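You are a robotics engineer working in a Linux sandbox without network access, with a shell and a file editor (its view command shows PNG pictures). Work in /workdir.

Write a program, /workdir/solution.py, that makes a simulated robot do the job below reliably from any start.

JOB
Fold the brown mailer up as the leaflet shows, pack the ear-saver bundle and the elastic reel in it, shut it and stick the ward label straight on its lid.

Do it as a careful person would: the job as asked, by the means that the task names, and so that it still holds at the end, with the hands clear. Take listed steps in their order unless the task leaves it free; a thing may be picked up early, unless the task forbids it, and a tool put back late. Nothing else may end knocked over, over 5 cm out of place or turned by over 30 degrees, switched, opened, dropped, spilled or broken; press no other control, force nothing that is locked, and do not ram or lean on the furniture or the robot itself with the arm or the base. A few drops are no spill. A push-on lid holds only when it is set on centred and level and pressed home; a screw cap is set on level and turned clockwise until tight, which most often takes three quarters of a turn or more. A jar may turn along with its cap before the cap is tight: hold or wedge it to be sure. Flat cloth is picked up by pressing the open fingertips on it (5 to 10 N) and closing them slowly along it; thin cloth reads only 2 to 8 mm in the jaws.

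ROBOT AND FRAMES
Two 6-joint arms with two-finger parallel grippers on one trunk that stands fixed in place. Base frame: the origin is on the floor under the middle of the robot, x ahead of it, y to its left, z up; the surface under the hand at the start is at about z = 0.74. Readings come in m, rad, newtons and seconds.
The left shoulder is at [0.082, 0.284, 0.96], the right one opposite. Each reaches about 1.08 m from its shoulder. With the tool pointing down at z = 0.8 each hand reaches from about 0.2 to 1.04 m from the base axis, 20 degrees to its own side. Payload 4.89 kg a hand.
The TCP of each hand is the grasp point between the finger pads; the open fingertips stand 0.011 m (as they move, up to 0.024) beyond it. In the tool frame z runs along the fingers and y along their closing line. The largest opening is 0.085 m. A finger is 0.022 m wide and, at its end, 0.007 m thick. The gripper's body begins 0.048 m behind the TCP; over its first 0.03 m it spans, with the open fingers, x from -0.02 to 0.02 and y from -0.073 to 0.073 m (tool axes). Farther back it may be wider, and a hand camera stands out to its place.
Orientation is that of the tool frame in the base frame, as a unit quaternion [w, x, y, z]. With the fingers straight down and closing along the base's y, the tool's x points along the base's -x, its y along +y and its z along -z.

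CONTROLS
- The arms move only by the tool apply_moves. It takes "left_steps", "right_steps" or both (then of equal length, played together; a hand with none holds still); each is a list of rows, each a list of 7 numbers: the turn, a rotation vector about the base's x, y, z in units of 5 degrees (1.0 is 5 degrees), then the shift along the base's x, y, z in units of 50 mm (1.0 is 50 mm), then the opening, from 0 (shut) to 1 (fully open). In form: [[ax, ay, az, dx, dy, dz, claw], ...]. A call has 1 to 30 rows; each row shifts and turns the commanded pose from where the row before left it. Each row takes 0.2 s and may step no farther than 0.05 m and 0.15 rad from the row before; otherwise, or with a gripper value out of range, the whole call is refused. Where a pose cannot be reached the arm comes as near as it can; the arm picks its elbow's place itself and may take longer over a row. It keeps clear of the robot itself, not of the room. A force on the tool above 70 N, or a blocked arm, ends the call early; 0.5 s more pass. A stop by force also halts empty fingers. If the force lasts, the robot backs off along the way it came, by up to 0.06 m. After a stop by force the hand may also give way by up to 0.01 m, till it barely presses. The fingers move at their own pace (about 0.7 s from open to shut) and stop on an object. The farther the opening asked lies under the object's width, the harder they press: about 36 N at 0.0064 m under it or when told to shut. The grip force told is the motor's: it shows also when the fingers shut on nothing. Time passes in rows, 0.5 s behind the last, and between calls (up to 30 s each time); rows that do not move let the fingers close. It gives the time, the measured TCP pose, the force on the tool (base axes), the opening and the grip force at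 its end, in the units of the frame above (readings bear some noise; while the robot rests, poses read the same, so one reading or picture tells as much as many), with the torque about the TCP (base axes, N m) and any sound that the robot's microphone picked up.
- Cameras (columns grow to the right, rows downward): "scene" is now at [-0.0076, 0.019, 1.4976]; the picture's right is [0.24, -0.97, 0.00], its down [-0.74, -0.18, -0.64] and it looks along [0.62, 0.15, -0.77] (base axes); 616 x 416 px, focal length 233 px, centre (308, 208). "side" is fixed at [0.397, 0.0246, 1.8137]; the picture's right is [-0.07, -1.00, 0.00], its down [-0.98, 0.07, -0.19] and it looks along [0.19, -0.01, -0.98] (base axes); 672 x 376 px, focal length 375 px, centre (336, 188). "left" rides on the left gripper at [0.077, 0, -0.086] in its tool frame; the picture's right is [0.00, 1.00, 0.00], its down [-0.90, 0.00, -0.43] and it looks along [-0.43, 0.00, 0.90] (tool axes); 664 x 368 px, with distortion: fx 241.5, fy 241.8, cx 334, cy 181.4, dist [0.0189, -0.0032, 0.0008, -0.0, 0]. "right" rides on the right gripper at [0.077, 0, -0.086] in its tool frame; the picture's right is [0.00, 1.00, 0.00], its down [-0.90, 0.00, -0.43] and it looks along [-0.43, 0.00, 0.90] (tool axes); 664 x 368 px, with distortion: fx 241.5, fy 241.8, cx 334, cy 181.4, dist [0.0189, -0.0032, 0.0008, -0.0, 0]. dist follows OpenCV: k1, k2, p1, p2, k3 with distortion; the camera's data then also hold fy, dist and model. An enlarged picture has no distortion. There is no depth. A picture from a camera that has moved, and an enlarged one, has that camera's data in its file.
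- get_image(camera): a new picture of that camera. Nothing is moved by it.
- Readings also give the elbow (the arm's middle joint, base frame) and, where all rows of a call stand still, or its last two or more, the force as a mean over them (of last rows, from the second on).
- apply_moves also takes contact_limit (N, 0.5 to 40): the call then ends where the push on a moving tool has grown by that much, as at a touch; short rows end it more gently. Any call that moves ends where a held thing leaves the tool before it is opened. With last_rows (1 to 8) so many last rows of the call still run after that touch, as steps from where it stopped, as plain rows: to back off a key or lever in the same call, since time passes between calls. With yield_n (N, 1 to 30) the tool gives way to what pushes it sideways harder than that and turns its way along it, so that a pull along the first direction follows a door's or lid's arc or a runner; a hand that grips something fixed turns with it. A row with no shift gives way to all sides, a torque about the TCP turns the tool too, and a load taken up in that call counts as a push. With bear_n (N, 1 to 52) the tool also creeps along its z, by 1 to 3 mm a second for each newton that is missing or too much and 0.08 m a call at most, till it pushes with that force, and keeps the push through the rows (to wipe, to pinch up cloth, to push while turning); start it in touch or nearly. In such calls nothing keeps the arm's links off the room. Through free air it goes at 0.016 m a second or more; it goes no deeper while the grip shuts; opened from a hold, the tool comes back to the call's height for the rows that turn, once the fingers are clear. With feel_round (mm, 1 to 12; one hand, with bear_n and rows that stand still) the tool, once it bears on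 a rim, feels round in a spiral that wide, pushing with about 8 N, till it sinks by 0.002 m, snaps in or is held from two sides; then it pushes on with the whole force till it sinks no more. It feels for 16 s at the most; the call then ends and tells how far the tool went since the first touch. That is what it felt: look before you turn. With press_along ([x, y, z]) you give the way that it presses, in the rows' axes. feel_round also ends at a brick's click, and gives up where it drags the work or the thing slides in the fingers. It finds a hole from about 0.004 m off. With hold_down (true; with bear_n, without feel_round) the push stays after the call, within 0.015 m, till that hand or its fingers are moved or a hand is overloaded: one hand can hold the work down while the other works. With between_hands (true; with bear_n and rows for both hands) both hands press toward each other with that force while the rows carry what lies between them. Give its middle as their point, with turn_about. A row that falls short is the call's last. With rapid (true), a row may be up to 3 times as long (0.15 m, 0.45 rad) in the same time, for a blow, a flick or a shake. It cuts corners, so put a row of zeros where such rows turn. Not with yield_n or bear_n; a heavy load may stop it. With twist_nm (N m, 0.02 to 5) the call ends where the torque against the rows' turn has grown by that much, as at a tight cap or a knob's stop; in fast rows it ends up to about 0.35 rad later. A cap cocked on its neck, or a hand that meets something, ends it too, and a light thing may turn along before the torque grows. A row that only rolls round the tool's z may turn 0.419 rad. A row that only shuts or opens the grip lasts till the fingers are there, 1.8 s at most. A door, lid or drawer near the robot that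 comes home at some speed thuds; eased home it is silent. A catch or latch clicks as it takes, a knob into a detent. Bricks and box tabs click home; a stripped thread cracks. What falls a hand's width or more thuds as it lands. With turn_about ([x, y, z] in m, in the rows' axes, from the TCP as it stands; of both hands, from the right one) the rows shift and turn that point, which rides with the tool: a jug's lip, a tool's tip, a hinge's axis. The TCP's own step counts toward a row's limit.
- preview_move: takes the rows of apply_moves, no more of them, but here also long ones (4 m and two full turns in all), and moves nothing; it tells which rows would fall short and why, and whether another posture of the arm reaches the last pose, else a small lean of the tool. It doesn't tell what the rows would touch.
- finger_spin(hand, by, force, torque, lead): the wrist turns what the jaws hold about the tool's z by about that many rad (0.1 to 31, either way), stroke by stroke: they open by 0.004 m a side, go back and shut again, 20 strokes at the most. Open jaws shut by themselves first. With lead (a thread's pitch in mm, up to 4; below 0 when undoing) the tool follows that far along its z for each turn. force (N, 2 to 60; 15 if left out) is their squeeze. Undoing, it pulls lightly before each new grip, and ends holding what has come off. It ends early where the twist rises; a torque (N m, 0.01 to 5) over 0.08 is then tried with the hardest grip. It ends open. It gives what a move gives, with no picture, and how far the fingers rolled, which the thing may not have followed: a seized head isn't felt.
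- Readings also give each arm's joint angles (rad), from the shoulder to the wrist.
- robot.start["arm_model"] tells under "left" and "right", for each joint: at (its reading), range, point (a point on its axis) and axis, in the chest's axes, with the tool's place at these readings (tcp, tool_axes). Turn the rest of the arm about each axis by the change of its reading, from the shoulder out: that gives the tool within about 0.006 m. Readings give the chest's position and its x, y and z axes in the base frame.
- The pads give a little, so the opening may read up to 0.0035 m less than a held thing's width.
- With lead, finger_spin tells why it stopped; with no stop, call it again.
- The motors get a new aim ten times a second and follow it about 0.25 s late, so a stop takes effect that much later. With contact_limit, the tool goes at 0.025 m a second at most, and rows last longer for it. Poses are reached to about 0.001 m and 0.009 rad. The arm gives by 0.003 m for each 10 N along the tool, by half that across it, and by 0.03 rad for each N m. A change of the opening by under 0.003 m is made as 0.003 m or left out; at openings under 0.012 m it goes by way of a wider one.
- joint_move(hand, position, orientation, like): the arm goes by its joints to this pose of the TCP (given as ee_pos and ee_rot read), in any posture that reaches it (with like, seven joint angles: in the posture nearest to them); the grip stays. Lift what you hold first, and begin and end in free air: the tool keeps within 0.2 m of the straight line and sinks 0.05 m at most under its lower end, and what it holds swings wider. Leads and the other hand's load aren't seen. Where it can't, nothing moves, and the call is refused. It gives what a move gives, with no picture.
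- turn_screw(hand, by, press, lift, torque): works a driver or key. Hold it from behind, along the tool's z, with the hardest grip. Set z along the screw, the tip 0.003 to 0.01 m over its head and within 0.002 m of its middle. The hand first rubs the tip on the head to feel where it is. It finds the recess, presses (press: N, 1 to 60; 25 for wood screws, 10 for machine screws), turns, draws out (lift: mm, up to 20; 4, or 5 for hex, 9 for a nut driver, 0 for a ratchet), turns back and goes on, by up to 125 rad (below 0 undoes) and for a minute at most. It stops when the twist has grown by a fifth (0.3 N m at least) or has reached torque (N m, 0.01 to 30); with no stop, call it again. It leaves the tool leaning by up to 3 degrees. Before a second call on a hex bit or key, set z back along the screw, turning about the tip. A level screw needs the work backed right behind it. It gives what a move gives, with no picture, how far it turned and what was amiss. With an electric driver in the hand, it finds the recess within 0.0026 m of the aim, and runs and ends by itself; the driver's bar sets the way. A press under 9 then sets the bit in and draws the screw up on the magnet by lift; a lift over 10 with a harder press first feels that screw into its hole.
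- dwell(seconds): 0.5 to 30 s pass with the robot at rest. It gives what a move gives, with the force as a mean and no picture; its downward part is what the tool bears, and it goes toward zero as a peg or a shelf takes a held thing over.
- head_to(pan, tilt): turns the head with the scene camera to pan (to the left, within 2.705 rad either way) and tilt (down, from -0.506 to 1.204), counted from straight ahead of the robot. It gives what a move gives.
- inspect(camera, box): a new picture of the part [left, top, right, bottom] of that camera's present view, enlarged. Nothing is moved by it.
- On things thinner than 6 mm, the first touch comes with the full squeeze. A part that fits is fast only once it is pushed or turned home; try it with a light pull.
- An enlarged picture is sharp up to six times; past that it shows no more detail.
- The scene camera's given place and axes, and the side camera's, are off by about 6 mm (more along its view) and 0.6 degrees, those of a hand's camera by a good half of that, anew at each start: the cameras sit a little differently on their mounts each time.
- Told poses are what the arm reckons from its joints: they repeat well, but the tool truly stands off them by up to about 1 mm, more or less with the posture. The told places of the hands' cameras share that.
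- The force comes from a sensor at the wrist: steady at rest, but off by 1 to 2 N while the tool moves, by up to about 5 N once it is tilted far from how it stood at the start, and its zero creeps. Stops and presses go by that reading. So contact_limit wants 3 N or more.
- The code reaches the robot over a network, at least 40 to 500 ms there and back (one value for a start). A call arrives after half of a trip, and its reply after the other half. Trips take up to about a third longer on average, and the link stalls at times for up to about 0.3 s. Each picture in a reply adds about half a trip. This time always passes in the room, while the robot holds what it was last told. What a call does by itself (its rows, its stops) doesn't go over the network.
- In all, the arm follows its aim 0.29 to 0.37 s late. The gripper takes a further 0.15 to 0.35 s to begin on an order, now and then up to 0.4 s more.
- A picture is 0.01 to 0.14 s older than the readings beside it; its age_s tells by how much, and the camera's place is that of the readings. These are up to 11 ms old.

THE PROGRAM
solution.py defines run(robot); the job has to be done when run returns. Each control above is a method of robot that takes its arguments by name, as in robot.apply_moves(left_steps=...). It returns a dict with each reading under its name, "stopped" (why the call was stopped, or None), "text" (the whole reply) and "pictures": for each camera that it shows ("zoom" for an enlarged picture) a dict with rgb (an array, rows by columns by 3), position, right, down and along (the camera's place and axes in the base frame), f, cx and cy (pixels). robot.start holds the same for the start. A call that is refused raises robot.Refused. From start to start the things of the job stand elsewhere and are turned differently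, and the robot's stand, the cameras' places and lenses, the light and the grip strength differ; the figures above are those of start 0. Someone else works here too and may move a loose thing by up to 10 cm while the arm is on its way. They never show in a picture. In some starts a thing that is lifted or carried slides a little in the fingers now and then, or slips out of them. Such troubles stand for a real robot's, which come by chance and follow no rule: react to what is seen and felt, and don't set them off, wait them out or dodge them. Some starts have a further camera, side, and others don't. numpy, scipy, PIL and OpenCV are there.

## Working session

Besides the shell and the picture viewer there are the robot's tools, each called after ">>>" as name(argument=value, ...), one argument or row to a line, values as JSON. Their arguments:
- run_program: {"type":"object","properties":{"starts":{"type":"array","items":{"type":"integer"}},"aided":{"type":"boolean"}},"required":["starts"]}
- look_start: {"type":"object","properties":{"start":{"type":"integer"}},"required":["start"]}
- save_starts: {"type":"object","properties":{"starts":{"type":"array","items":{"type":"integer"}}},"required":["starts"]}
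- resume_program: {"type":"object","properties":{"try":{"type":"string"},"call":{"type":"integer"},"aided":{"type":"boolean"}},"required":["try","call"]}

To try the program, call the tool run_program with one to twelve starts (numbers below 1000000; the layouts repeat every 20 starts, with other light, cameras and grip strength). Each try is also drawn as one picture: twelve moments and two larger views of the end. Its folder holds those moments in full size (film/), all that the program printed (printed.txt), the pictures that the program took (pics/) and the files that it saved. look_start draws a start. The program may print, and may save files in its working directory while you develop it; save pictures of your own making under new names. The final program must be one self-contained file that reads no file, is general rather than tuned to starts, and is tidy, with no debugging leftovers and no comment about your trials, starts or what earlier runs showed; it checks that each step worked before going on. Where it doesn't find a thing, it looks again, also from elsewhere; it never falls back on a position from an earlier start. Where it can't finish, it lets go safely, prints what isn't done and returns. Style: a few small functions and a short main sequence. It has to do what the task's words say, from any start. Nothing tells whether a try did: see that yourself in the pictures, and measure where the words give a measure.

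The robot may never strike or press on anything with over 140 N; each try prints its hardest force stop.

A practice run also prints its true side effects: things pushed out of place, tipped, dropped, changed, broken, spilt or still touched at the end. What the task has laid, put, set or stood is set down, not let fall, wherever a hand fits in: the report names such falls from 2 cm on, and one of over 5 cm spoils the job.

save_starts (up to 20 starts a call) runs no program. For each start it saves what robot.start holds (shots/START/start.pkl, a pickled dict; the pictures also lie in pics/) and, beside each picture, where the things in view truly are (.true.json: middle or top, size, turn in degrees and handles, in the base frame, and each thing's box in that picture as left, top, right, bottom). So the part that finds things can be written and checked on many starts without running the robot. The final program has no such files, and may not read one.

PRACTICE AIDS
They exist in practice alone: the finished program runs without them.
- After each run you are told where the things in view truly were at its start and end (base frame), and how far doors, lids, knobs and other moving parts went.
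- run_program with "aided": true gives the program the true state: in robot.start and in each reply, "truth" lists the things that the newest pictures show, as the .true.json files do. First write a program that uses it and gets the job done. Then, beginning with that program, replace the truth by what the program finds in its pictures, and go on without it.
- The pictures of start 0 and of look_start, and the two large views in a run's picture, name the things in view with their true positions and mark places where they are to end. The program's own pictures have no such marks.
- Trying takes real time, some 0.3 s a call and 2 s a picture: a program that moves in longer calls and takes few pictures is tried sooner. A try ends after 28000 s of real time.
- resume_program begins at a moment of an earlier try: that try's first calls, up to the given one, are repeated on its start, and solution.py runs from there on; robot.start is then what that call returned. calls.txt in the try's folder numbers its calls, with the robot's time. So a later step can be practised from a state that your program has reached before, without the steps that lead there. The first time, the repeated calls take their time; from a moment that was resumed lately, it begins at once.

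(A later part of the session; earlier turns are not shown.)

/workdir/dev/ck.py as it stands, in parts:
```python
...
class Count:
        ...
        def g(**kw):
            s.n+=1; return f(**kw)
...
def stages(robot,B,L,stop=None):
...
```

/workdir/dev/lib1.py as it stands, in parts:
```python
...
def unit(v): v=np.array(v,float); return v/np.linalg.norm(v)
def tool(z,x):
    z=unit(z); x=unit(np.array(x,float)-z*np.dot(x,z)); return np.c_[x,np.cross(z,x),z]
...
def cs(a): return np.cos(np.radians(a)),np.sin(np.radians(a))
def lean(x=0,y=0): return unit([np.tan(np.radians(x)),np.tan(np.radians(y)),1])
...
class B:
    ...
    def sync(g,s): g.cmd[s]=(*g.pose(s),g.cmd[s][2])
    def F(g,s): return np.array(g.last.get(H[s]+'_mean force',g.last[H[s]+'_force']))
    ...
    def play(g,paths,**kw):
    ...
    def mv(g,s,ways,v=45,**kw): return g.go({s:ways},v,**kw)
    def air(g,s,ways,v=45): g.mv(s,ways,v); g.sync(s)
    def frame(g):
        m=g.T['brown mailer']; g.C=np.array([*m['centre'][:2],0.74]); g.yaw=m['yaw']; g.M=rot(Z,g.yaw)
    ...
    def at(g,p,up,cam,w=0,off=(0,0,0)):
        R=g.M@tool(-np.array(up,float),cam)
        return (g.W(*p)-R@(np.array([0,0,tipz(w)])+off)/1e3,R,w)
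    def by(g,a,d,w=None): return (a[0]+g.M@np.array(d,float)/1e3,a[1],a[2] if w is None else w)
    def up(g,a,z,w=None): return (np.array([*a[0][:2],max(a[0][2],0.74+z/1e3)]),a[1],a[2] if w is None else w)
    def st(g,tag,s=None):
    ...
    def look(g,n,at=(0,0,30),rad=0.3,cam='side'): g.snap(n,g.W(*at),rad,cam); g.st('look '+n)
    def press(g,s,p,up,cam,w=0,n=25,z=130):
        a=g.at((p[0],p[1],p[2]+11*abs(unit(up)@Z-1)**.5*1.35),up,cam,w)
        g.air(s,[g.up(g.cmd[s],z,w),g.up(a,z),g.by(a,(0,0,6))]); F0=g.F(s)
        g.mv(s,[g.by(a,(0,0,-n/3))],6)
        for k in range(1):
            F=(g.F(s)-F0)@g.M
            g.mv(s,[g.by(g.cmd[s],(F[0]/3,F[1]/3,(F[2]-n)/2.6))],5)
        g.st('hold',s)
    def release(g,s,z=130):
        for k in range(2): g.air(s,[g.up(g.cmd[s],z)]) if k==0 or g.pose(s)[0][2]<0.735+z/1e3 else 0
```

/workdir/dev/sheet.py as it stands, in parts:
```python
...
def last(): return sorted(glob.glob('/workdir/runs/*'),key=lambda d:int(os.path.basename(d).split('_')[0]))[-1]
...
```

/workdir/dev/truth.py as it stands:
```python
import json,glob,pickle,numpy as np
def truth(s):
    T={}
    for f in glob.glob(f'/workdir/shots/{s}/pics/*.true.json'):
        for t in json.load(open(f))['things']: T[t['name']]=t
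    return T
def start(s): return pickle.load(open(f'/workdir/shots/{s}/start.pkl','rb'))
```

View /tmp/a.png

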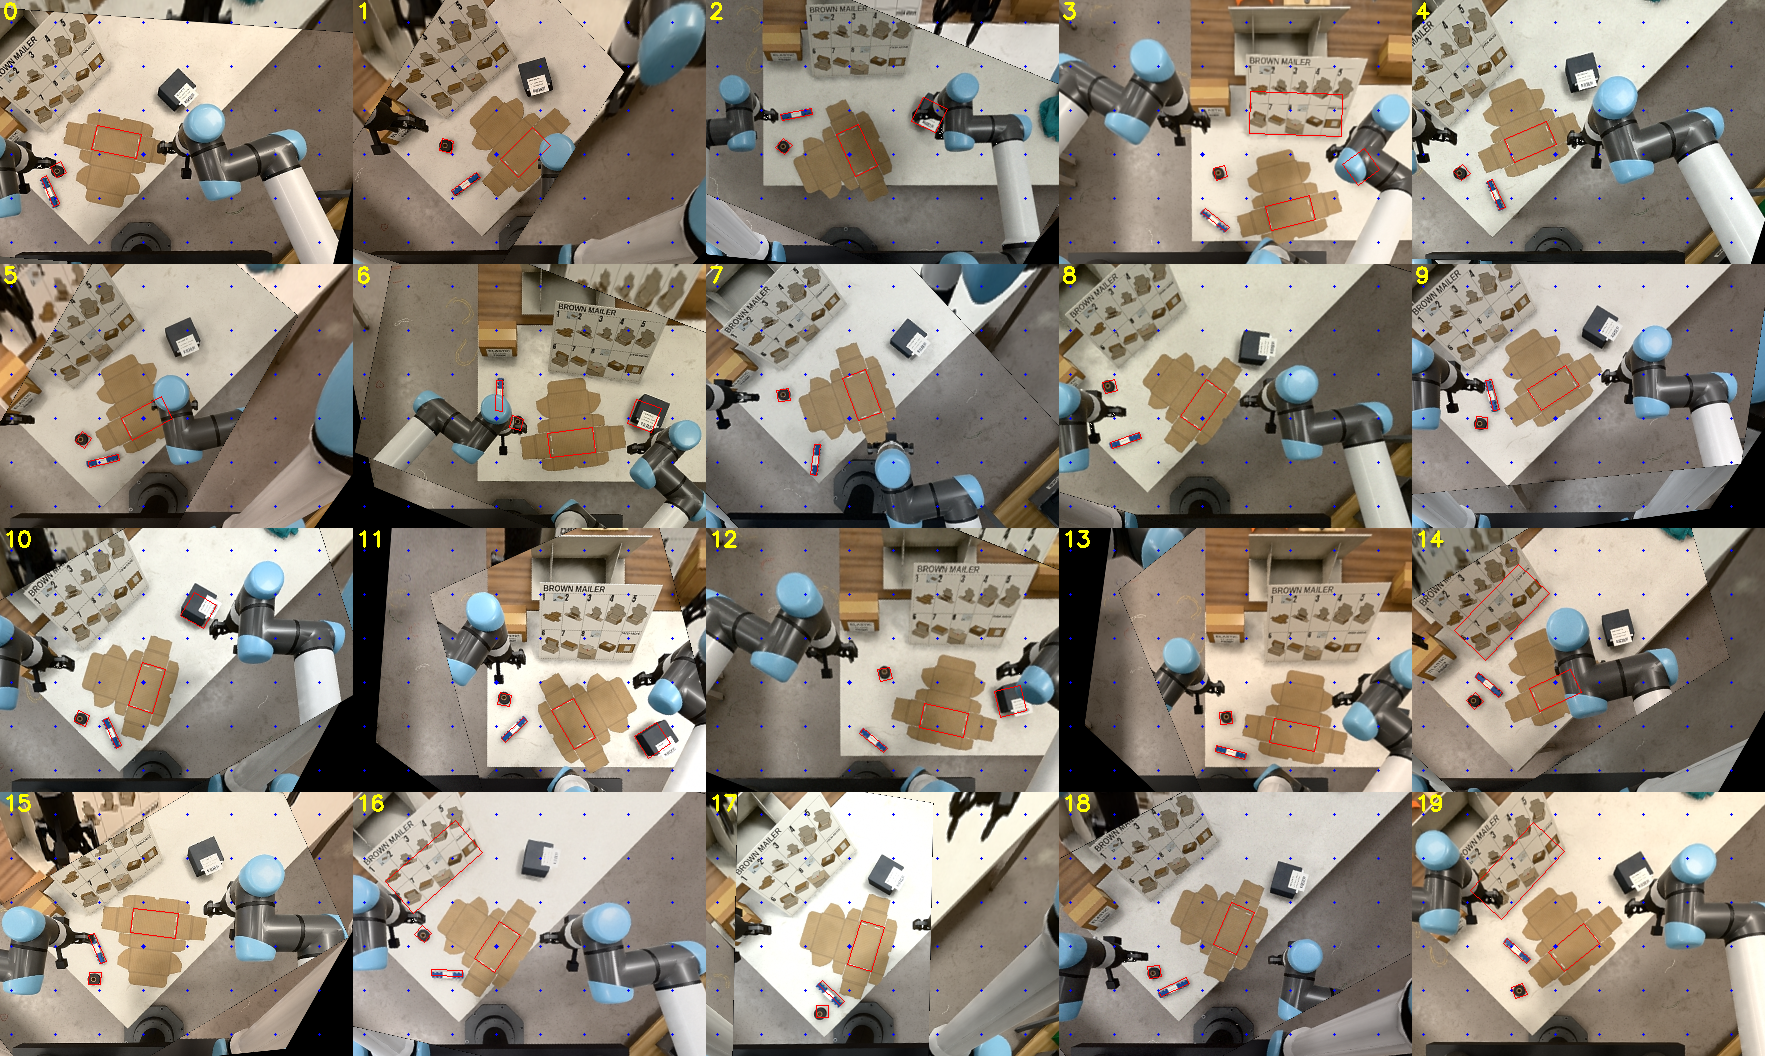

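```bash
cd /workdir
cat > dev/f3.py <<'E'
def vec(g,v): return list(map(float,g.M@unit(v)))
def crack(g,s,hinge,d,R0,n_edge,cam,force,top,rows):
    d=np.array(d,float); h=np.array(hinge,float); ne=unit(n_edge)
    def arc(a,dz=0,back=0):
        c,k=cs(a); return g.at(h+d*R0*c+Z*(R0*k+dz)+ne*6.5+(ne*c+Z*k)*back,Z,cam)
    a0=arc(0,dz=7,back=6)
    g.air(s,[g.up(g.cmd[s],90,0),g.up(a0,70),a0]); F0=g.F(s); b=-force/4
    g.mv(s,[arc(0,dz=-1.5,back=6),arc(0,dz=-1.5,back=2),arc(0,dz=-1.5,back=b)],4); g.st('push',s)
    for i in range(2):
        f=(g.F(s)-F0)@g.M@ne
        if abs(f-force)<1: break
        b-=(force-f)/2.5; g.mv(s,[arc(0,dz=-1.5,back=b)],4); g.st('push',s)
    g.play({s:[arc(a,back=b) for a in np.linspace(0,top,rows+1)[1:]]}); g.st(top,s)
    g.air(s,[arc(top,back=14),g.by(arc(top,back=14),d*R0*(1-cs(top)[0])+d*8)],20); g.look('x',(0,-90,0),0.1)
def front(g,s=1):
    g.frame(); g.press(-s,(-s*45,-10,3),lean(-s*15),(0,1,0),n=38); g.look('a',(0,-90,0),0.1)
    if VAR==0:
        a=g.at((250,-20,6),Z,(s,0,0)); g.air(s,[g.up(a,80),a]); 
        g.play({s:[g.cmd[s]]*25},bear_n=12); g.st('bear',s); g.air(s,[g.up(a,80)])
    crack(g,s,(s*70,-56.5,0),(0,-1,0),62.8,(0,-1,0),(s,0,0),[12,15,18,18][VAR],32,[8,8,8,4][VAR])
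    P=lambda y,z,L=0:g.at((s*70,y,z),lean(s*0,-L),(s,0,0))
    g.air(s,[P(-138,25,18),P(-132,3,18)])
    g.mv(s,[P(-124,3,18),P(-120,4,18),P(-117,9,18),P(-114,14,18)],4); g.st(20,s)
    g.mv(s,[P(-108,20,18),P(-100,25,18),P(-90,32,15),P(-75,38,8),P(-62,41)],8); g.st(92,s)
    g.air(s,[P(-90,45),P(-130,70)],25); g.st('off',s)
def run(robot):
    stages(robot,B,[('front',front)])
E
cd dev; ./mk lib1.py ck.py f3.py
```

```text
(no output)
```

>>> run_program(
  starts=[14,34,54,74],
  aided=true,
)

```text
start 14: the program ran to its end; ended at 45 s after 19 calls; force stops 0; side effects: sp mailer is still touched; picture: runs/016_start14/film.png
truly, at the start (base frame, m): brown mailer middle [0.561, -0.001, 0.741], turned -65.0 degrees; ear-saver bundle middle [0.587, 0.301, 0.749], turned 50.0 degrees; brown mailer inside top [0.564, 0.001, 0.743], turned -65.0 degrees; elastic reel middle [0.515, 0.365, 0.749], turned -49.0 degrees; ward label middle [0.782, -0.295, 0.815], turned -75.0 degrees; small stock carton middle [0.7, 0.544, 0.785], turned -45.0 degrees; brown mailer right front ear middle [0.534, -0.15, 0.741], turned to -0.0 degrees (shut 90.0, open 0.0); brown mailer right outer wall middle [0.617, -0.123, 0.741], turned to -0.0 degrees (shut 90.0, open 0.0); brown mailer right wall top middle [0.632, -0.155, 0.741], turned to 0.0 degrees (shut 90.0, open 0.0); brown mailer right inner wall middle [0.646, -0.186, 0.741], turned to 0.0 degrees (shut 90.0, open 0.0); brown mailer left lid wing middle [0.671, 0.177, 0.741], turned to 0.0 degrees (shut 90.0, open 0.0); brown mailer front wall middle [0.481, -0.037, 0.741], turned to 0.0 degrees (shut 90.0, open 0.0); leaflet middle [0.918, 0.241, 0.873], turned -44.0 degrees; brown mailer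 right back ear middle [0.692, -0.078, 0.741], turned to 0.0 degrees (shut 90.0, open 0.0); brown mailer left back ear middle [0.587, 0.149, 0.741], turned to 0.0 degrees (shut 90.0, open 0.0); brown mailer left inner wall middle [0.475, 0.185, 0.741], turned to 0.0 degrees (shut 90.0, open 0.0)
truly, at the end (base frame, m): brown mailer middle [0.562, 0.0, 0.741], turned -65.0 degrees; ear-saver bundle middle [0.587, 0.301, 0.749], turned 50.0 degrees; brown mailer inside top [0.566, 0.002, 0.743], turned -65.0 degrees; elastic reel middle [0.515, 0.365, 0.749], turned -49.0 degrees; ward label middle [0.782, -0.295, 0.815], turned -75.0 degrees; brown mailer left outer wall middle [0.504, 0.122, 0.741], turned to 0.0 degrees (shut 90.0, open 0.0); brown mailer front wall middle [0.483, -0.038, 0.741], turned to 0.0 degrees (shut 90.0, open 0.0); brown mailer left front ear middle [0.43, 0.076, 0.742], turned to 0.0 degrees (shut 90.0, open 0.0); brown mailer back wall middle [0.642, 0.038, 0.742], turned to 0.0 degrees (shut 90.0, open 0.0); brown mailer right front ear middle [0.538, -0.15, 0.742], turned to 0.0 degrees (shut 90.0, open 0.0); brown mailer left wall top middle [0.489, 0.154, 0.742], turned to -0.0 degrees (shut 90.0, open 0.0); brown mailer left back ear middle [0.587, 0.15, 0.742], turned to 0.0 degrees (shut 90.0, open 0.0); brown mailer left inner wall middle [0.475, 0.185, 0.742], turned to -0.0 degrees (shut 90.0, open 0.0); brown mailer right outer wall middle [0.62, -0.122, 0.742], turned to 0.1 degrees (shut 90.0, open 0.0); brown mailer right wall top middle [0.635, -0.153, 0.742], turned to -0.0 degrees (shut 90.0, open 0.0); brown mailer lid middle [0.72, 0.075, 0.742], turned to -0.0 degrees (shut 90.0, open 0.0)
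truly, parts that move: brown mailer right front ear turns from 90 (shut) to 0 (open) degrees: -0 at the start, -0 to -0 on the way, 0 at the end; brown mailer right outer wall turns from 90 (shut) to 0 (open) degrees: -0 at the start, -0 to 0.1 on the way, 0.1 at the end; brown mailer right wall top turns from 90 (shut) to 0 (open) degrees: 0 at the start, 0 to 0 on the way, -0 at the end; brown mailer right inner wall turns from 90 (shut) to 0 (open) degrees: 0 at the start, 0 to 0 on the way, -0 at the end; brown mailer left lid wing turns from 90 (shut) to 0 (open) degrees: 0 at the start, 0 to 0 on the way, 0 at the end; brown mailer front wall turns from 90 (shut) to 0 (open) degrees: 0 at the start, 0 to 0 on the way, 0 at the end; brown mailer right back ear turns from 90 (shut) to 0 (open) degrees: 0 at the start, 0 to 0 on the way, 0 at the end; brown mailer left back ear turns from 90 (shut) to 0 (open) degrees: 0 at the start, 0 to 0 on the way, 0 at the end

start 34: the program ran to its end; ended at 35 s after 16 calls; force stops 0; side effects: sp mailer is still touched; picture: runs/016_start34/film.png
truly, at the start (base frame, m): brown mailer middle [0.561, -0.001, 0.741], turned -65.0 degrees; ear-saver bundle middle [0.587, 0.301, 0.749], turned 50.0 degrees; brown mailer inside top [0.564, 0.001, 0.743], turned -65.0 degrees; elastic reel middle [0.515, 0.365, 0.749], turned -49.0 degrees; ward label middle [0.782, -0.295, 0.815], turned -75.0 degrees; small stock carton middle [0.7, 0.544, 0.785], turned -45.0 degrees; brown mailer left lid wing middle [0.671, 0.177, 0.741], turned to 0.0 degrees (shut 90.0, open 0.0); brown mailer right outer wall middle [0.617, -0.123, 0.741], turned to -0.0 degrees (shut 90.0, open 0.0); brown mailer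 right wall top middle [0.632, -0.155, 0.741], turned to 0.0 degrees (shut 90.0, open 0.0); brown mailer right inner wall middle [0.646, -0.186, 0.741], turned to 0.0 degrees (shut 90.0, open 0.0); brown mailer right front ear middle [0.534, -0.15, 0.741], turned to -0.0 degrees (shut 90.0, open 0.0); brown mailer left back ear middle [0.587, 0.149, 0.741], turned to 0.0 degrees (shut 90.0, open 0.0); brown mailer right back ear middle [0.692, -0.078, 0.741], turned to 0.0 degrees (shut 90.0, open 0.0); brown mailer left inner wall middle [0.475, 0.185, 0.741], turned to 0.0 degrees (shut 90.0, open 0.0); brown mailer left wall top middle [0.49, 0.154, 0.741], turned to 0.0 degrees (shut 90.0, open 0.0); brown mailer front wall middle [0.481, -0.037, 0.741], turned to 0.0 degrees (shut 90.0, open 0.0)
truly, at the end (base frame, m): brown mailer middle [0.563, 0.0, 0.741], turned -64.0 degrees; ear-saver bundle middle [0.587, 0.301, 0.749], turned 50.0 degrees; brown mailer inside top [0.567, 0.002, 0.743], turned -64.0 degrees; elastic reel middle [0.515, 0.365, 0.749], turned -49.0 degrees; ward label middle [0.782, -0.295, 0.815], turned -75.0 degrees; brown mailer left outer wall middle [0.504, 0.122, 0.741], turned to 0.0 degrees (shut 90.0, open 0.0); brown mailer front wall middle [0.484, -0.038, 0.741], turned to 0.0 degrees (shut 90.0, open 0.0); brown mailer left front ear middle [0.431, 0.075, 0.742], turned to 0.0 degrees (shut 90.0, open 0.0); brown mailer back wall middle [0.643, 0.038, 0.742], turned to 0.0 degrees (shut 90.0, open 0.0); brown mailer right front ear middle [0.539, -0.15, 0.742], turned to 0.0 degrees (shut 90.0, open 0.0); brown mailer left wall top middle [0.489, 0.153, 0.742], turned to -0.0 degrees (shut 90.0, open 0.0); brown mailer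 left back ear middle [0.587, 0.15, 0.742], turned to 0.0 degrees (shut 90.0, open 0.0); brown mailer left inner wall middle [0.474, 0.184, 0.742], turned to -0.0 degrees (shut 90.0, open 0.0); brown mailer right outer wall middle [0.622, -0.122, 0.742], turned to 0.1 degrees (shut 90.0, open 0.0); brown mailer right wall top middle [0.637, -0.153, 0.742], turned to -0.0 degrees (shut 90.0, open 0.0); brown mailer lid middle [0.72, 0.076, 0.742], turned to -0.0 degrees (shut 90.0, open 0.0)
truly, parts that move: brown mailer left lid wing turns from 90 (shut) to 0 (open) degrees: 0 at the start, 0 to 0 on the way, 0 at the end; brown mailer right outer wall turns from 90 (shut) to 0 (open) degrees: -0 at the start, -0 to 0.2 on the way, 0.1 at the end; brown mailer right wall top turns from 90 (shut) to 0 (open) degrees: 0 at the start, 0 to 0 on the way, -0 at the end; brown mailer right inner wall turns from 90 (shut) to 0 (open) degrees: 0 at the start, 0 to 0 on the way, -0 at the end; brown mailer right front ear turns from 90 (shut) to 0 (open) degrees: -0 at the start, -0 to -0 on the way, 0 at the end; brown mailer left back ear turns from 90 (shut) to 0 (open) degrees: 0 at the start, 0 to 0 on the way, 0 at the end; brown mailer right back ear turns from 90 (shut) to 0 (open) degrees: 0 at the start, 0 to 0 on the way, 0 at the end; brown mailer left inner wall turns from 90 (shut) to 0 (open) degrees: 0 at the start, 0 to 0 on the way, -0 at the end

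start 54: the program ran to its end; ended at 34 s after 16 calls; force stops 0; side effects: sp mailer is still touched; picture: runs/016_start54/film.png
truly, at the start (base frame, m): brown mailer middle [0.561, -0.001, 0.741], turned -65.0 degrees; ear-saver bundle middle [0.587, 0.301, 0.749], turned 50.0 degrees; brown mailer inside top [0.564, 0.001, 0.743], turned -65.0 degrees; elastic reel middle [0.515, 0.365, 0.749], turned -49.0 degrees; ward label middle [0.782, -0.295, 0.815], turned -75.0 degrees; brown mailer right inner wall middle [0.646, -0.186, 0.741], turned to 0.0 degrees (shut 90.0, open 0.0); brown mailer right wall top middle [0.632, -0.155, 0.741], turned to 0.0 degrees (shut 90.0, open 0.0); brown mailer right front ear middle [0.534, -0.15, 0.741], turned to -0.0 degrees (shut 90.0, open 0.0); brown mailer right outer wall middle [0.617, -0.123, 0.741], turned to -0.0 degrees (shut 90.0, open 0.0); brown mailer left lid wing middle [0.671, 0.177, 0.741], turned to 0.0 degrees (shut 90.0, open 0.0); brown mailer left back ear middle [0.587, 0.149, 0.741], turned to 0.0 degrees (shut 90.0, open 0.0); brown mailer left inner wall middle [0.475, 0.185, 0.741], turned to 0.0 degrees (shut 90.0, open 0.0); brown mailer left wall top middle [0.49, 0.154, 0.741], turned to 0.0 degrees (shut 90.0, open 0.0); brown mailer left outer wall middle [0.504, 0.122, 0.741], turned to -0.0 degrees (shut 90.0, open 0.0); brown mailer right back ear middle [0.692, -0.078, 0.741], turned to 0.0 degrees (shut 90.0, open 0.0); label feeder middle [0.828, -0.283, 0.777], turned -75.0 degrees
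truly, at the end (base frame, m): brown mailer middle [0.561, -0.001, 0.741], turned -65.0 degrees; ear-saver bundle middle [0.587, 0.301, 0.749], turned 50.0 degrees; brown mailer inside top [0.565, 0.001, 0.743], turned -65.0 degrees; elastic reel middle [0.515, 0.365, 0.749], turned -49.0 degrees; ward label middle [0.782, -0.295, 0.815], turned -75.0 degrees; brown mailer left outer wall middle [0.505, 0.122, 0.741], turned to 0.0 degrees (shut 90.0, open 0.0); brown mailer front wall middle [0.481, -0.037, 0.742], turned to 0.0 degrees (shut 90.0, open 0.0); brown mailer left front ear middle [0.43, 0.077, 0.742], turned to 0.0 degrees (shut 90.0, open 0.0); brown mailer back wall middle [0.641, 0.036, 0.741], turned to 0.0 degrees (shut 90.0, open 0.0); brown mailer right front ear middle [0.535, -0.15, 0.742], turned to 0.0 degrees (shut 90.0, open 0.0); brown mailer left wall top middle [0.49, 0.154, 0.742], turned to -0.0 degrees (shut 90.0, open 0.0); brown mailer left back ear middle [0.587, 0.149, 0.742], turned to 0.0 degrees (shut 90.0, open 0.0); brown mailer left inner wall middle [0.476, 0.185, 0.742], turned to -0.0 degrees (shut 90.0, open 0.0); brown mailer right outer wall middle [0.618, -0.123, 0.742], turned to 0.0 degrees (shut 90.0, open 0.0); brown mailer right wall top middle [0.632, -0.155, 0.742], turned to -0.0 degrees (shut 90.0, open 0.0); brown mailer lid middle [0.72, 0.073, 0.742], turned to -0.0 degrees (shut 90.0, open 0.0)
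truly, parts that move: brown mailer right inner wall turns from 90 (shut) to 0 (open) degrees: 0 at the start, 0 to 0 on the way, -0 at the end; brown mailer right wall top turns from 90 (shut) to 0 (open) degrees: 0 at the start, 0 to 0 on the way, -0 at the end; brown mailer right front ear turns from 90 (shut) to 0 (open) degrees: -0 at the start, -0 to -0 on the way, 0 at the end; brown mailer right outer wall turns from 90 (shut) to 0 (open) degrees: -0 at the start, -0 to -0 on the way, 0 at the end; brown mailer left lid wing turns from 90 (shut) to 0 (open) degrees: 0 at the start, 0 to 0 on the way, 0 at the end; brown mailer left back ear turns from 90 (shut) to 0 (open) degrees: 0 at the start, 0 to 0 on the way, 0 at the end; brown mailer left inner wall turns from 90 (shut) to 0 (open) degrees: 0 at the start, 0 to 0 on the way, -0 at the end; brown mailer left wall top turns from 90 (shut) to 0 (open) degrees: 0 at the start, 0 to 0 on the way, -0 at the end

start 74: the program ran to its end; ended at 34 s after 16 calls; force stops 0; side effects: sp mailer is still touched; picture: runs/016_start74/film.png
truly, at the start (base frame, m): brown mailer middle [0.561, -0.001, 0.741], turned -65.0 degrees; ear-saver bundle middle [0.587, 0.301, 0.749], turned 50.0 degrees; brown mailer inside top [0.564, 0.001, 0.743], turned -65.0 degrees; elastic reel middle [0.515, 0.365, 0.749], turned -49.0 degrees; ward label middle [0.782, -0.295, 0.815], turned -75.0 degrees; brown mailer right front ear middle [0.534, -0.15, 0.741], turned to -0.0 degrees (shut 90.0, open 0.0); brown mailer right outer wall middle [0.617, -0.123, 0.741], turned to -0.0 degrees (shut 90.0, open 0.0); brown mailer right wall top middle [0.632, -0.155, 0.741], turned to 0.0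 degrees (shut 90.0, open 0.0); brown mailer front wall middle [0.481, -0.037, 0.741], turned to 0.0 degrees (shut 90.0, open 0.0); brown mailer right inner wall middle [0.646, -0.186, 0.741], turned to 0.0 degrees (shut 90.0, open 0.0); brown mailer right back ear middle [0.692, -0.078, 0.741], turned to 0.0 degrees (shut 90.0, open 0.0); small stock carton middle [0.7, 0.544, 0.785], turned -45.0 degrees; brown mailer back wall middle [0.641, 0.036, 0.741], turned to -0.0 degrees (shut 90.0, open 0.0); brown mailer left front ear middle [0.43, 0.077, 0.741], turned to -0.0 degrees (shut 90.0, open 0.0); brown mailer right lid wing middle [0.768, -0.032, 0.741], turned to 0.0 degrees (shut 90.0, open 0.0); brown mailer left outer wall middle [0.504, 0.122, 0.741], turned to -0.0 degrees (shut 90.0, open 0.0)
truly, at the end (base frame, m): brown mailer middle [0.563, 0.001, 0.741], turned -64.0 degrees; ear-saver bundle middle [0.587, 0.301, 0.749], turned 50.0 degrees; brown mailer inside top [0.567, 0.003, 0.743], turned -64.0 degrees; elastic reel middle [0.515, 0.365, 0.749], turned -49.0 degrees; ward label middle [0.782, -0.295, 0.815], turned -75.0 degrees; brown mailer left outer wall middle [0.503, 0.122, 0.741], turned to 0.0 degrees (shut 90.0, open 0.0); brown mailer front wall middle [0.485, -0.038, 0.741], turned to 0.0 degrees (shut 90.0, open 0.0); brown mailer left front ear middle [0.43, 0.075, 0.742], turned to 0.0 degrees (shut 90.0, open 0.0); brown mailer back wall middle [0.642, 0.041, 0.742], turned to 0.0 degrees (shut 90.0, open 0.0); brown mailer right front ear middle [0.541, -0.149, 0.742], turned to 0.0 degrees (shut 90.0, open 0.0); brown mailer left wall top middle [0.488, 0.154, 0.742], turned to -0.0 degrees (shut 90.0, open 0.0); brown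 mailer left back ear middle [0.586, 0.152, 0.742], turned to 0.0 degrees (shut 90.0, open 0.0); brown mailer left inner wall middle [0.473, 0.184, 0.742], turned to -0.0 degrees (shut 90.0, open 0.0); brown mailer right outer wall middle [0.623, -0.12, 0.742], turned to 0.2 degrees (shut 90.0, open 0.0); brown mailer right wall top middle [0.639, -0.151, 0.742], turned to -0.0 degrees (shut 90.0, open 0.0); brown mailer lid middle [0.72, 0.079, 0.742], turned to -0.0 degrees (shut 90.0, open 0.0)
truly, parts that move: brown mailer right front ear turns from 90 (shut) to 0 (open) degrees: -0 at the start, -0 to -0 on the way, 0 at the end; brown mailer right outer wall turns from 90 (shut) to 0 (open) degrees: -0 at the start, -0 to 0.2 on the way, 0.2 at the end; brown mailer right wall top turns from 90 (shut) to 0 (open) degrees: 0 at the start, 0 to 0 on the way, -0 at the end; brown mailer front wall turns from 90 (shut) to 0 (open) degrees: 0 at the start, 0 to 0 on the way, 0 at the end; brown mailer right inner wall turns from 90 (shut) to 0 (open) degrees: 0 at the start, 0 to 0 on the way, -0 at the end; brown mailer right back ear turns from 90 (shut) to 0 (open) degrees: 0 at the start, 0 to 0 on the way, 0 at the end; brown mailer back wall turns from 90 (shut) to 0 (open) degrees: -0 at the start, -0 to 0.1 on the way, 0 at the end; brown mailer left front ear turns from 90 (shut) to 0 (open) degrees: -0 at the start, -0 to -0 on the way, 0 at the end
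```

```bash
cd /workdir; dev/lg
```

```text
## 016_start14
hold tip[-44.7 -9.9 2.6] e[0.5 0.5 15.2] F[-3.7 -4.0 35.7] w0 O[0.9 0.1 -0.1]  box(0 0 1 0 0)
look a   box(0 0 1 0 0)
bear tip[250.4 -19.7 -1.1] e[0.0 0.0 0.0] F[-0.5 -1.9 11.3] w0 O[-3.3 -3.2 35.2]  box(0 0 1 0 0)
push tip[70.5 -125.5 -1.0] e[0.5 -2.4 0.5] F[0.6 -8.6 4.2] w0 O[-3.6 -3.1 35.5]  box(0 0 1 0 0)
push tip[70.8 -124.5 -1.1] e[0.7 -2.6 0.4] F[0.9 -9.8 4.3] w0 O[-3.6 -2.4 35.1]  box(0 0 1 0 0)
push tip[70.7 -124.3 -1.0] e[0.6 -3.0 0.5] F[3.6 -11.7 4.6] w0 O[-3.2 -2.1 35.2]  box(-0 1 1 0 0)
32 tip[70.5 -112.2 31.5] e[0.5 -0.0 0.8] F[-0.2 -0.1 -0.3] w0 O[-3.9 -0.7 34.8]  box(-0 1 1 0 0)
look x   box(-0 1 1 0 0)
20 tip[70.7 -113.6 15.0] e[0.8 0.4 1.0] F[-0.1 0.4 -1.3] w0 O[-3.7 -0.7 34.9]  box(-0 1 1 0 0)
92 tip[70.4 -61.0 41.4] e[0.6 0.8 0.4] F[0.8 0.4 -0.1] w0 O[-3.3 -2.0 35.4]  box(-0 1 1 0 0)
off tip[70.4 -129.7 70.4] e[0.0 0.0 0.0] F[0.1 0.7 -0.2] w0 O[-3.6 0.1 35.0]  box(-0 1 1 0 0)
== front call 19 t=45.0 wall=99
## 016_start34
hold tip[-45.2 -9.3 2.8] e[1.1 1.7 15.1] F[-5.7 -2.7 34.4] w0 O[0.0 -0.4 0.0]  box(0 0 1 0 0)
look a   box(0 0 1 0 0)
push tip[70.1 -124.9 -0.4] e[0.2 -2.7 1.1] F[1.0 -12.2 7.4] w0 O[-5.0 -1.8 33.8]  box(0 0 1 0 0)
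push tip[70.5 -124.2 -0.5] e[0.5 -3.2 1.0] F[2.2 -11.3 5.1] w0 O[-4.6 -0.3 33.5]  box(0 1 1 0 0)
push tip[71.2 -122.8 -0.4] e[1.2 -3.3 1.1] F[1.9 -12.4 5.6] w0 O[-4.8 1.1 33.5]  box(-0 1 1 0 0)
32 tip[70.4 -110.0 29.4] e[0.4 0.7 -0.4] F[0.3 -0.4 -0.3] w0 O[-4.8 1.3 33.4]  box(-0 2 1 1 0)
look x   box(-0 2 1 1 0)
20 tip[70.7 -113.9 14.4] e[0.6 0.1 0.4] F[0.4 -0.4 -0.4] w0 O[-3.8 1.5 33.2]  box(-0 2 1 1 0)
92 tip[70.8 -62.7 41.7] e[0.8 -0.6 0.7] F[0.2 -0.7 -0.2] w0 O[-3.8 1.2 33.9]  box(-0 2 1 1 0)
off tip[70.9 -130.4 70.5] e[0.0 0.0 0.0] F[-0.2 0.2 -0.7] w0 O[-3.9 1.5 33.3]  box(-0 2 1 1 0)
== front call 16 t=34.6 wall=83
## 016_start54
hold tip[-45.3 -9.6 3.4] e[0.9 1.3 15.5] F[-2.9 -3.7 34.8] w0 O[-0.3 0.4 0.1]  box(0 0 1 0 0)
look a   box(0 0 1 0 0)
push tip[70.0 -121.6 2.3] e[-0.1 -0.2 3.8] F[-0.0 -6.5 10.8] w0 O[-2.3 -2.7 34.2]  box(0 0 1 0 0)
push tip[69.9 -117.9 2.9] e[-0.1 -1.0 4.4] F[0.2 -8.7 13.2] w0 O[-2.1 -2.6 34.3]  box(0 0 1 0 0)
push tip[69.7 -113.5 3.0] e[-0.3 -0.4 4.5] F[0.1 -6.9 13.8] w0 O[-3.0 -3.2 35.1]  box(0 0 1 0 0)
32 tip[70.1 -104.9 26.3] e[0.1 0.5 -0.3] F[-0.5 -0.5 -0.4] w0 O[-2.7 -3.4 34.8]  box(0 0 1 0 0)
look x   box(0 0 1 0 0)
20 tip[70.7 -113.8 13.7] e[0.6 0.1 -0.3] F[-0.8 -0.6 0.8] w0 O[-2.9 -3.5 35.2]  box(0 0 1 0 0)
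92 tip[70.5 -62.2 40.9] e[0.4 -0.2 -0.1] F[-0.4 -0.1 0.0] w0 O[-2.4 -3.6 35.3]  box(0 0 1 0 0)
off tip[70.2 -130.1 70.2] e[0.0 0.0 0.0] F[-0.3 -0.3 -0.3] w0 O[-2.9 -2.4 34.8]  box(0 0 1 0 0)
== front call 16 t=33.9 wall=72
## 016_start74
hold tip[-44.5 -9.8 2.6] e[1.7 1.7 14.9] F[-2.2 -1.8 33.8] w0 O[0.4 0.3 0.1]  box(0 0 1 0 0)
look a   box(0 0 1 0 0)
push tip[69.8 -125.1 -0.6] e[-0.1 -3.8 0.9] F[-0.3 -12.1 7.9] w0 O[-1.6 -1.3 33.2]  box(0 0 1 0 0)
push tip[70.5 -122.9 -0.3] e[0.5 -3.9 1.2] F[1.7 -13.5 8.1] w0 O[-1.6 0.5 33.6]  box(-0 1 1 0 0)
push tip[70.7 -122.0 -0.3] e[0.7 -4.9 1.2] F[2.1 -14.6 8.8] w0 O[-1.9 1.1 33.4]  box(-0 1 1 1 0)
32 tip[69.7 -108.5 28.4] e[-0.2 0.1 -0.2] F[0.2 -0.2 0.2] w0 O[-2.2 2.4 33.4]  box(-2 3 1 1 0)
look x   box(-2 3 1 1 0)
20 tip[70.8 -114.1 14.0] e[0.7 -0.2 -0.0] F[0.1 0.0 0.0] w0 O[-2.3 2.7 33.6]  box(-1 3 1 1 0)
92 tip[70.3 -62.0 41.5] e[0.3 -0.0 0.5] F[0.2 0.0 0.2] w0 O[-2.0 2.1 33.6]  box(-1 3 1 1 0)
off tip[70.3 -130.3 69.8] e[0.0 0.0 0.0] F[0.3 0.2 0.3] w0 O[-2.3 2.9 33.5]  box(-1 3 1 1 0)
== front call 16 t=33.5 wall=71
```

```bash
cd /workdir
cat > dev/f4.py <<'E'
FR=(0,-1,0)
def vec(g,v): return list(map(float,g.M@unit(v)))
def crack(g,s,hinge,d,R0,n_edge,force,top,rows):
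    d=np.array(d,float); h=np.array(hinge,float); ne=unit(n_edge)
    cam,t=((0,-1,0),6.5) if abs(ne[0])>.9 else (-ne,11)
    def arc(a,dz=0,back=0):
        c,k=cs(a); return g.at(h+d*R0*c+Z*(R0*k+dz)+ne*(t+back),Z,cam)
    a0=arc(0,dz=7,back=7)
    g.air(s,[g.up(g.cmd[s],90,0),g.up(a0,70),a0])
    g.mv(s,[arc(0,dz=-2,back=7),arc(0,dz=-2,back=6.9),arc(0,dz=-2,back=2),arc(0,dz=-2,back=-force/4)],4); g.st('push',s)
    b=g.cmd[s]; off=b[0]-arc(0)[0]; A=top*(np.arange(1,rows+1)/rows)**1.3
    g.play({s:[b]*3+[(arc(a)[0]+off,*b[1:]) for a in A]},bear_n=force,press_along=vec(g,-ne-Z*0.25)); g.st(top,s)
    g.air(s,[g.by(g.cmd[s],d*15+Z*5),g.by(g.cmd[s],d*R0*(1-cs(top)[0])+d*25+Z*5)],20); g.st('let go',s)
def wing_at(g,s,a,hy,x=122,L=50,gap=0):
    r=185-hy; c,k=cs(a); o=11*k+(8.5+(146-122)*.84)*max(c,0)+5*max(-c,0)+1.5+gap
    return g.at((s*x,hy+r*c+o*k,max(6.5,1.5+r*k-o*c)),lean(s*L),FR)
def first(g,s=1):
    g.frame(); g.press(-s,(-s*30,-15,3),lean(-s*15,-8),FR,n=30); g.look('a',(0,100,0),0.2)
    crack(g,s,(s*110,56.5,0),(0,1,0),159,(s*0.33,0.944,0),9,42,14); g.look('a1',(0,100,0),0.2)
    g.air(s,[g.at((s*190,215,110),lean(s*25),FR),wing_at(g,s,0,56.5,x=175)])
    g.release(-s,25); g.press(-s,(-s*30,-90,3),lean(-s*15,-8),FR,n=25,z=25)
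    g.mv(s,[wing_at(g,s,0,-56.5)],10); g.st('under',s)
    for A in ((8,16,24,32),(40,48),(56,64)):
        g.mv(s,[wing_at(g,s,a,-56.5) for a in A],25); g.st(A[-1],s)
    g.look('a2',(0,0,50),0.25)
    g.mv(s,[wing_at(g,s,a,-56.5) for a in(52,40,28,14,0)]); g.st('down',s)
    g.mv(-s,[g.by(g.cmd[-s],(0,0,15)),g.by(g.cmd[-s],(0,5,45))],12); g.sync(-s); g.st('rel',s)
    g.press(-s,(-s*30,-15,3),lean(-s*15,-10),FR,n=25,z=50); g.look('a3',(0,0,30),0.25)
def back(g,s=1):
    g.frame()
    g.mv(s,[wing_at(g,s,a,56.5) for a in(15,30,45,60,75,90)],25); g.st(90,s)
    g.release(-s,90); g.press(-s,(-s*203,0,3),lean(-s*20),FR,n=30,z=90)
    g.mv(s,[wing_at(g,s,a,56.5) for a in(105,120,135,150,161)],25); g.look('b',(0,0,30),0.25)
    g.air(s,[wing_at(g,s,a,56.5) for a in(150,135,120,105,90,75)]+[wing_at(g,s,70,56.5,x=200)],30); g.look('b1',(0,0,30),0.25)
def front(g,s=1):
    g.release(-s,90); g.frame(); g.press(-s,(-s*45,26,3),lean(-s*15,-4),FR,n=30,z=110)
    P=lambda y,z,L=0:g.at((s*70,y,z),lean(s*12,-L),FR)
    g.air(s,[g.at((s*200,-100,130),lean(s*20),FR),P(-145,70,20),P(-138,7,20)]); g.look('c',(0,-60,30),0.15)
    g.mv(s,[P(-126,8,20),P(-116,14,20),P(-106,22,18),P(-94,30,12),P(-80,38,6),P(-67,41)],10); g.st(92,s)
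    g.mv(s,[P(-50,41),P(-34,33),P(-26,22),P(-24,13)],12); g.look('c1',(0,-60,30),0.15)
    g.air(s,[P(-26,30),P(-45,55),P(-75,75),P(-80,110)],20); g.look('c2',(0,-60,30),0.15)
def ear(g,s,f,amax=160):
    def at(a,rho=32,gap=0):
        c,n=cs(a); d=np.array([s*c,-f*n,0]); N=np.array([s*n,f*c,0])
        up=unit((s*0.75,-f*0.2*max(0,a-60)/95,0.66)); R=tool(-up,FR)
        sup=11*abs(R[:,0]@N)+6.5*abs(R[:,1]@N)
        return g.at(np.array([s*100,f*56.5,16])+rho*d+(1.5+sup+gap)*N,up,FR)
    p0=at(0,gap=16)
    g.air(s,[g.by(p0,(s*60,0,50)),p0])
    g.mv(s,[at(a) for a in(0,10,20,32,45,60,75,90)],12); g.st(90,s)
    g.mv(s,[at(a) for a in np.linspace(105,amax,5)],12); g.st(amax,s)
    p=at(90,gap=12); g.air(s,[at(130),at(105),p,g.by(p,(s*90,0,50))],25); g.st('off',s)
def ears(g,s):
    g.frame(); g.air(s,[g.at((s*200,-80,120),lean(s*45),FR)]); g.look('d',(s*100,0,30),0.12)
    ear(g,s,-1); ear(g,s,1); g.look('d%d'%s,(s*100,0,30),0.12)
def side(g,s):
    g.frame(); crack(g,s,(s*103.3,0,0),(s,0,0),128.7,(s,0,0),7,40,10); g.look('e',(s*150,0,30),0.14)
    def P(a,r=112,L=35):
        c,k=cs(a); o=7+max(0,(129-r)*np.tan(np.radians(90-L-a)))
        return g.at((s*(103.3+r*c+o*k),0,max(5,1.5+r*k-o*c)),lean(s*L),FR)
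    g.air(s,[g.at((s*255,0,40),lean(s*35),FR),g.at((s*250,0,5),lean(s*35),FR)])
    g.mv(s,[P(0)],10); g.mv(s,[P(a) for a in(15,30,45,60,75,90)],22); g.st(90,s)
    def Q(x,z,w,L=0): return g.at((s*x,0,z),lean(s*L),FR,w,off=(0,-s*YS*(w/2+3.2),0))
    YS=np.sign((g.M.T@g.cmd[s][1])[0,1])
    g.mv(s,[Q(100,110,20,25),Q(85,104,42,12),Q(72,92,42)],10); g.st('top45',s)
    g.mv(s,[Q(64,80,42),Q(62,68,42)],8); g.look('e1',(s*100,0,40),0.12); g.st('top90',s)
    g.mv(s,[Q(62,50,42),Q(63,32,42)],6); g.look('e2',(s*100,0,40),0.12); g.st('down',s)
    g.mv(s,[Q(63+d,32,42-d) for d in(8,16,24,30)],4); g.st('in',s)
    g.play({s:[g.at((s*100,0,32),Z,FR,0)]*3}); g.look('e3',(s*100,0,40),0.12); g.st('pinch',s)
def run(robot):
    stages(robot,B,[('first',first),('back',back),('front',front),('earsR',lambda g:ears(g,1)),('sideR',lambda g:side(g,1))])
E
cd dev; ./mk lib1.py ck.py f4.py
```

```text
(no output)
```

>>> run_program(
  starts=[5],
  aided=true,
)

```text
start 5: the program ran to its end; ended at 21 s after 8 calls; force stops 0; side effects: sp mailer is still touched; picture: runs/017_start5/film.png
truly, at the start (base frame, m): brown mailer middle [0.598, -0.018, 0.741], turned -62.0 degrees; ear-saver bundle middle [0.405, 0.177, 0.749], turned -76.0 degrees; brown mailer inside top [0.602, -0.016, 0.743], turned -62.0 degrees; elastic reel middle [0.499, 0.27, 0.749], turned 144.0 degrees; ward label middle [0.895, -0.205, 0.815], turned -66.0 degrees; brown mailer right front ear middle [0.581, -0.169, 0.741], turned to -0.0 degrees (shut 90.0, open 0.0); brown mailer right outer wall middle [0.662, -0.137, 0.741], turned to -0.0 degrees (shut 90.0, open 0.0); brown mailer right wall top middle [0.678, -0.168, 0.741], turned to 0.0 degrees (shut 90.0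, open 0.0); brown mailer right inner wall middle [0.694, -0.198, 0.741], turned to 0.0 degrees (shut 90.0, open 0.0); brown mailer front wall middle [0.521, -0.06, 0.741], turned to 0.0 degrees (shut 90.0, open 0.0); brown mailer right back ear middle [0.734, -0.088, 0.741], turned to 0.0 degrees (shut 90.0, open 0.0); brown mailer back wall middle [0.676, 0.023, 0.741], turned to -0.0 degrees (shut 90.0, open 0.0); brown mailer right lid wing middle [0.807, -0.038, 0.741], turned to 0.0 degrees (shut 90.0, open 0.0); brown mailer left inner wall middle [0.502, 0.162, 0.741], turned to 0.0 degrees (shut 90.0, open 0.0); small stock carton middle [0.7, 0.544, 0.785], turned -45.0 degrees; brown mailer left front ear middle [0.463, 0.051, 0.741], turned to -0.0 degrees (shut 90.0, open 0.0)
truly, at the end (base frame, m): brown mailer middle [0.598, -0.019, 0.741], turned -62.0 degrees; ear-saver bundle middle [0.405, 0.177, 0.749], turned -76.0 degrees; brown mailer inside top [0.602, -0.017, 0.743], turned -62.0 degrees; elastic reel middle [0.499, 0.27, 0.749], turned 144.0 degrees; ward label middle [0.895, -0.205, 0.815], turned -66.0 degrees; brown mailer front wall middle [0.521, -0.06, 0.741], turned to 0.0 degrees (shut 90.0, open 0.0); brown mailer left outer wall middle [0.535, 0.101, 0.741], turned to 0.0 degrees (shut 90.0, open 0.0); brown mailer left front ear middle [0.463, 0.051, 0.742], turned to 0.0 degrees (shut 90.0, open 0.0); brown mailer back wall middle [0.676, 0.023, 0.742], turned to 1.5 degrees (shut 90.0, open 0.0); brown mailer left wall top middle [0.519, 0.132, 0.742], turned to -0.0 degrees (shut 90.0, open 0.0); brown mailer left back ear middle [0.616, 0.132, 0.742], turned to 0.0 degrees (shut 90.0, open 0.0); brown mailer right lid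 wing middle [0.807, -0.039, 0.744], turned to 0.1 degrees (shut 90.0, open 0.0); brown mailer left inner wall middle [0.503, 0.162, 0.742], turned to -0.0 degrees (shut 90.0, open 0.0); brown mailer tuck flap middle [0.826, 0.102, 0.745], turned to 0.1 degrees (shut 90.0, open 0.0); brown mailer right outer wall middle [0.661, -0.138, 0.741], turned to 0.0 degrees (shut 90.0, open 0.0); brown mailer right front ear middle [0.58, -0.17, 0.742], turned to 0.0 degrees (shut 90.0, open 0.0)
truly, parts that move: brown mailer right front ear turns from 90 (shut) to 0 (open) degrees: -0 at the start, -0 to -0 on the way, 0 at the end; brown mailer right outer wall turns from 90 (shut) to 0 (open) degrees: -0 at the start, -0 to -0 on the way, 0 at the end; brown mailer right wall top turns from 90 (shut) to 0 (open) degrees: 0 at the start, 0 to 0 on the way, 0 at the end; brown mailer right inner wall turns from 90 (shut) to 0 (open) degrees: 0 at the start, 0 to 0 on the way, 0 at the end; brown mailer front wall turns from 90 (shut) to 0 (open) degrees: 0 at the start, 0 to 0 on the way, 0 at the end; brown mailer right back ear turns from 90 (shut) to 0 (open) degrees: 0 at the start, 0 to 0 on the way, -0 at the end; brown mailer back wall turns from 90 (shut) to 0 (open) degrees: -0 at the start, -0 to 1.5 on the way, 1.5 at the end; brown mailer right lid wing turns from 90 (shut) to 0 (open) degrees: 0 at the start, 0 to 0.1 on the way, 0.1 at the end
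```

```bash
cd /workdir; dev/lg
```

```text
## 017_start5
hold tip[-29.7 -14.7 3.2] e[0.2 1.2 12.8] F[-5.5 -1.4 28.7] w0 O[0.0 0.2 0.2]  box(0 0 1 0 0)
look a   box(0 0 1 0 0)
push tip[114.6 226.8 -0.3] e[1.8 3.0 1.7] F[2.1 9.9 3.5] w0 O[-5.4 -1.3 29.0]  box(0 0 1 0 0)
42 tip[114.5 186.2 104.9] e[0.0 0.0 0.0] F[0.7 -0.2 -0.3] w0 O[-5.2 -2.3 28.2] bw=2 l=-1 box(1 -0 1 0 0)
SHORT ['right hand out of reach, approached as far as the arm can: row 4 (row 4: joint 3 at its end (1 is at the shoulder); short by 0.005 m and 0.0 rad)']
'reach' in l or 'row' in l]); g.sync(s); raise Short() ^^^^^^^^^^^^^ <run_path>.Short
```

```bash
cd /workdir; cat > dev/f5.py <<'E'
FR=(0,-1,0)
def vec(g,v): return list(map(float,g.M@unit(v)))
def notch(g,s=1):
    g.frame(); g.press(-s,(-s*75,10,3),lean(-s*22),FR,n=30); g.look('a',(0,-110,0),0.05)
    P=lambda x,y,z=-2,w=0:g.at((x,y,z),Z,FR,w)
    g.air(s,[g.up(g.cmd[s],90,0),P(35,-140,70),P(35,-140,7)]); g.mv(s,[P(35,-140),P(35,-139.9)],4)
    for x,w in((35,0),(0,0),(4,0)):
        g.mv(s,[P(x,-138,w=w)],8)
        g.mv(s,[P(x,-115,w=w)],3,contact_limit=5); g.st(f'probe {x} {w}',s)
        g.mv(s,[P(x,-138,w=w)],8)
    g.mv(s,[P(0,-138)],8); g.mv(s,[P(0,-115)],3,contact_limit=4); b=g.cmd[s]; g.st('in',s)
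    g.play({s:[(b[0],b[1],25)]*6}); g.st('spread',s); g.p(g.last['right_width'],g.last['right_grasp_force']); g.look('b',(0,-110,0),0.05)
    y0=((b[0]-g.C)@g.M)[1]*1e3+11; R=-56.5-y0
    for a in(6,12,18,26,36):
        c,k=cs(a); g.mv(s,[P(0,-56.5-R*c-11,R*k,25)],3); g.st(a,s)
def corner(g,s=-1):
    g.frame(); g.press(-s,(-s*45,5,3),lean(-s*15,-8),FR,n=32); g.look('a',(s*95,230,0),0.05)
    n=unit((s*0.75,0.66,0)); cam=(s*0.33,0.944,0)
    def P(a,dz=0,back=0):
        c,k=cs(a); return g.at(np.array([s*(88+6.5),56.5+(165+11)*c,172*k+dz])+n*back,Z,FR)
    g.air(s,[g.up(g.cmd[s],90,0),P(0,70,12),P(0,7,12)]); g.mv(s,[P(0,-2,12),P(0,-2,11.9),P(0,-2,4)],4)
    f=[0,9,12][VAR]
    g.play({s:[g.cmd[s]]*8},bear_n=f,press_along=vec(g,-n-Z*0.2)); g.st('bear',s); g.look('b',(s*95,230,0),0.2)
    off=g.cmd[s][0]-P(0)[0]
    for A in((2,4,6,8,10),(12,14,16,18,20),(22,24,26,28,30),(32,34,36,38,40)):
        off=g.cmd[s][0]-P(A[0]-2)[0]; c,k=cs(A[2]+5)
        g.play({s:[(P(a)[0]+off,*P(a)[1:]) for a in A]},bear_n=f,press_along=vec(g,(-n[0],-n[1]*c,-n[1]*k))); g.st(A[-1],s)
    g.air(s,[g.by(g.cmd[s],(s*80,10,0))],15); g.look('c',(0,150,0),0.2)
def run(robot):
    stages(robot,B,[('x',corner if VAR else notch)])
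E
cd dev; ./mk lib1.py ck.py f5.py
```

```text
(no output)
```

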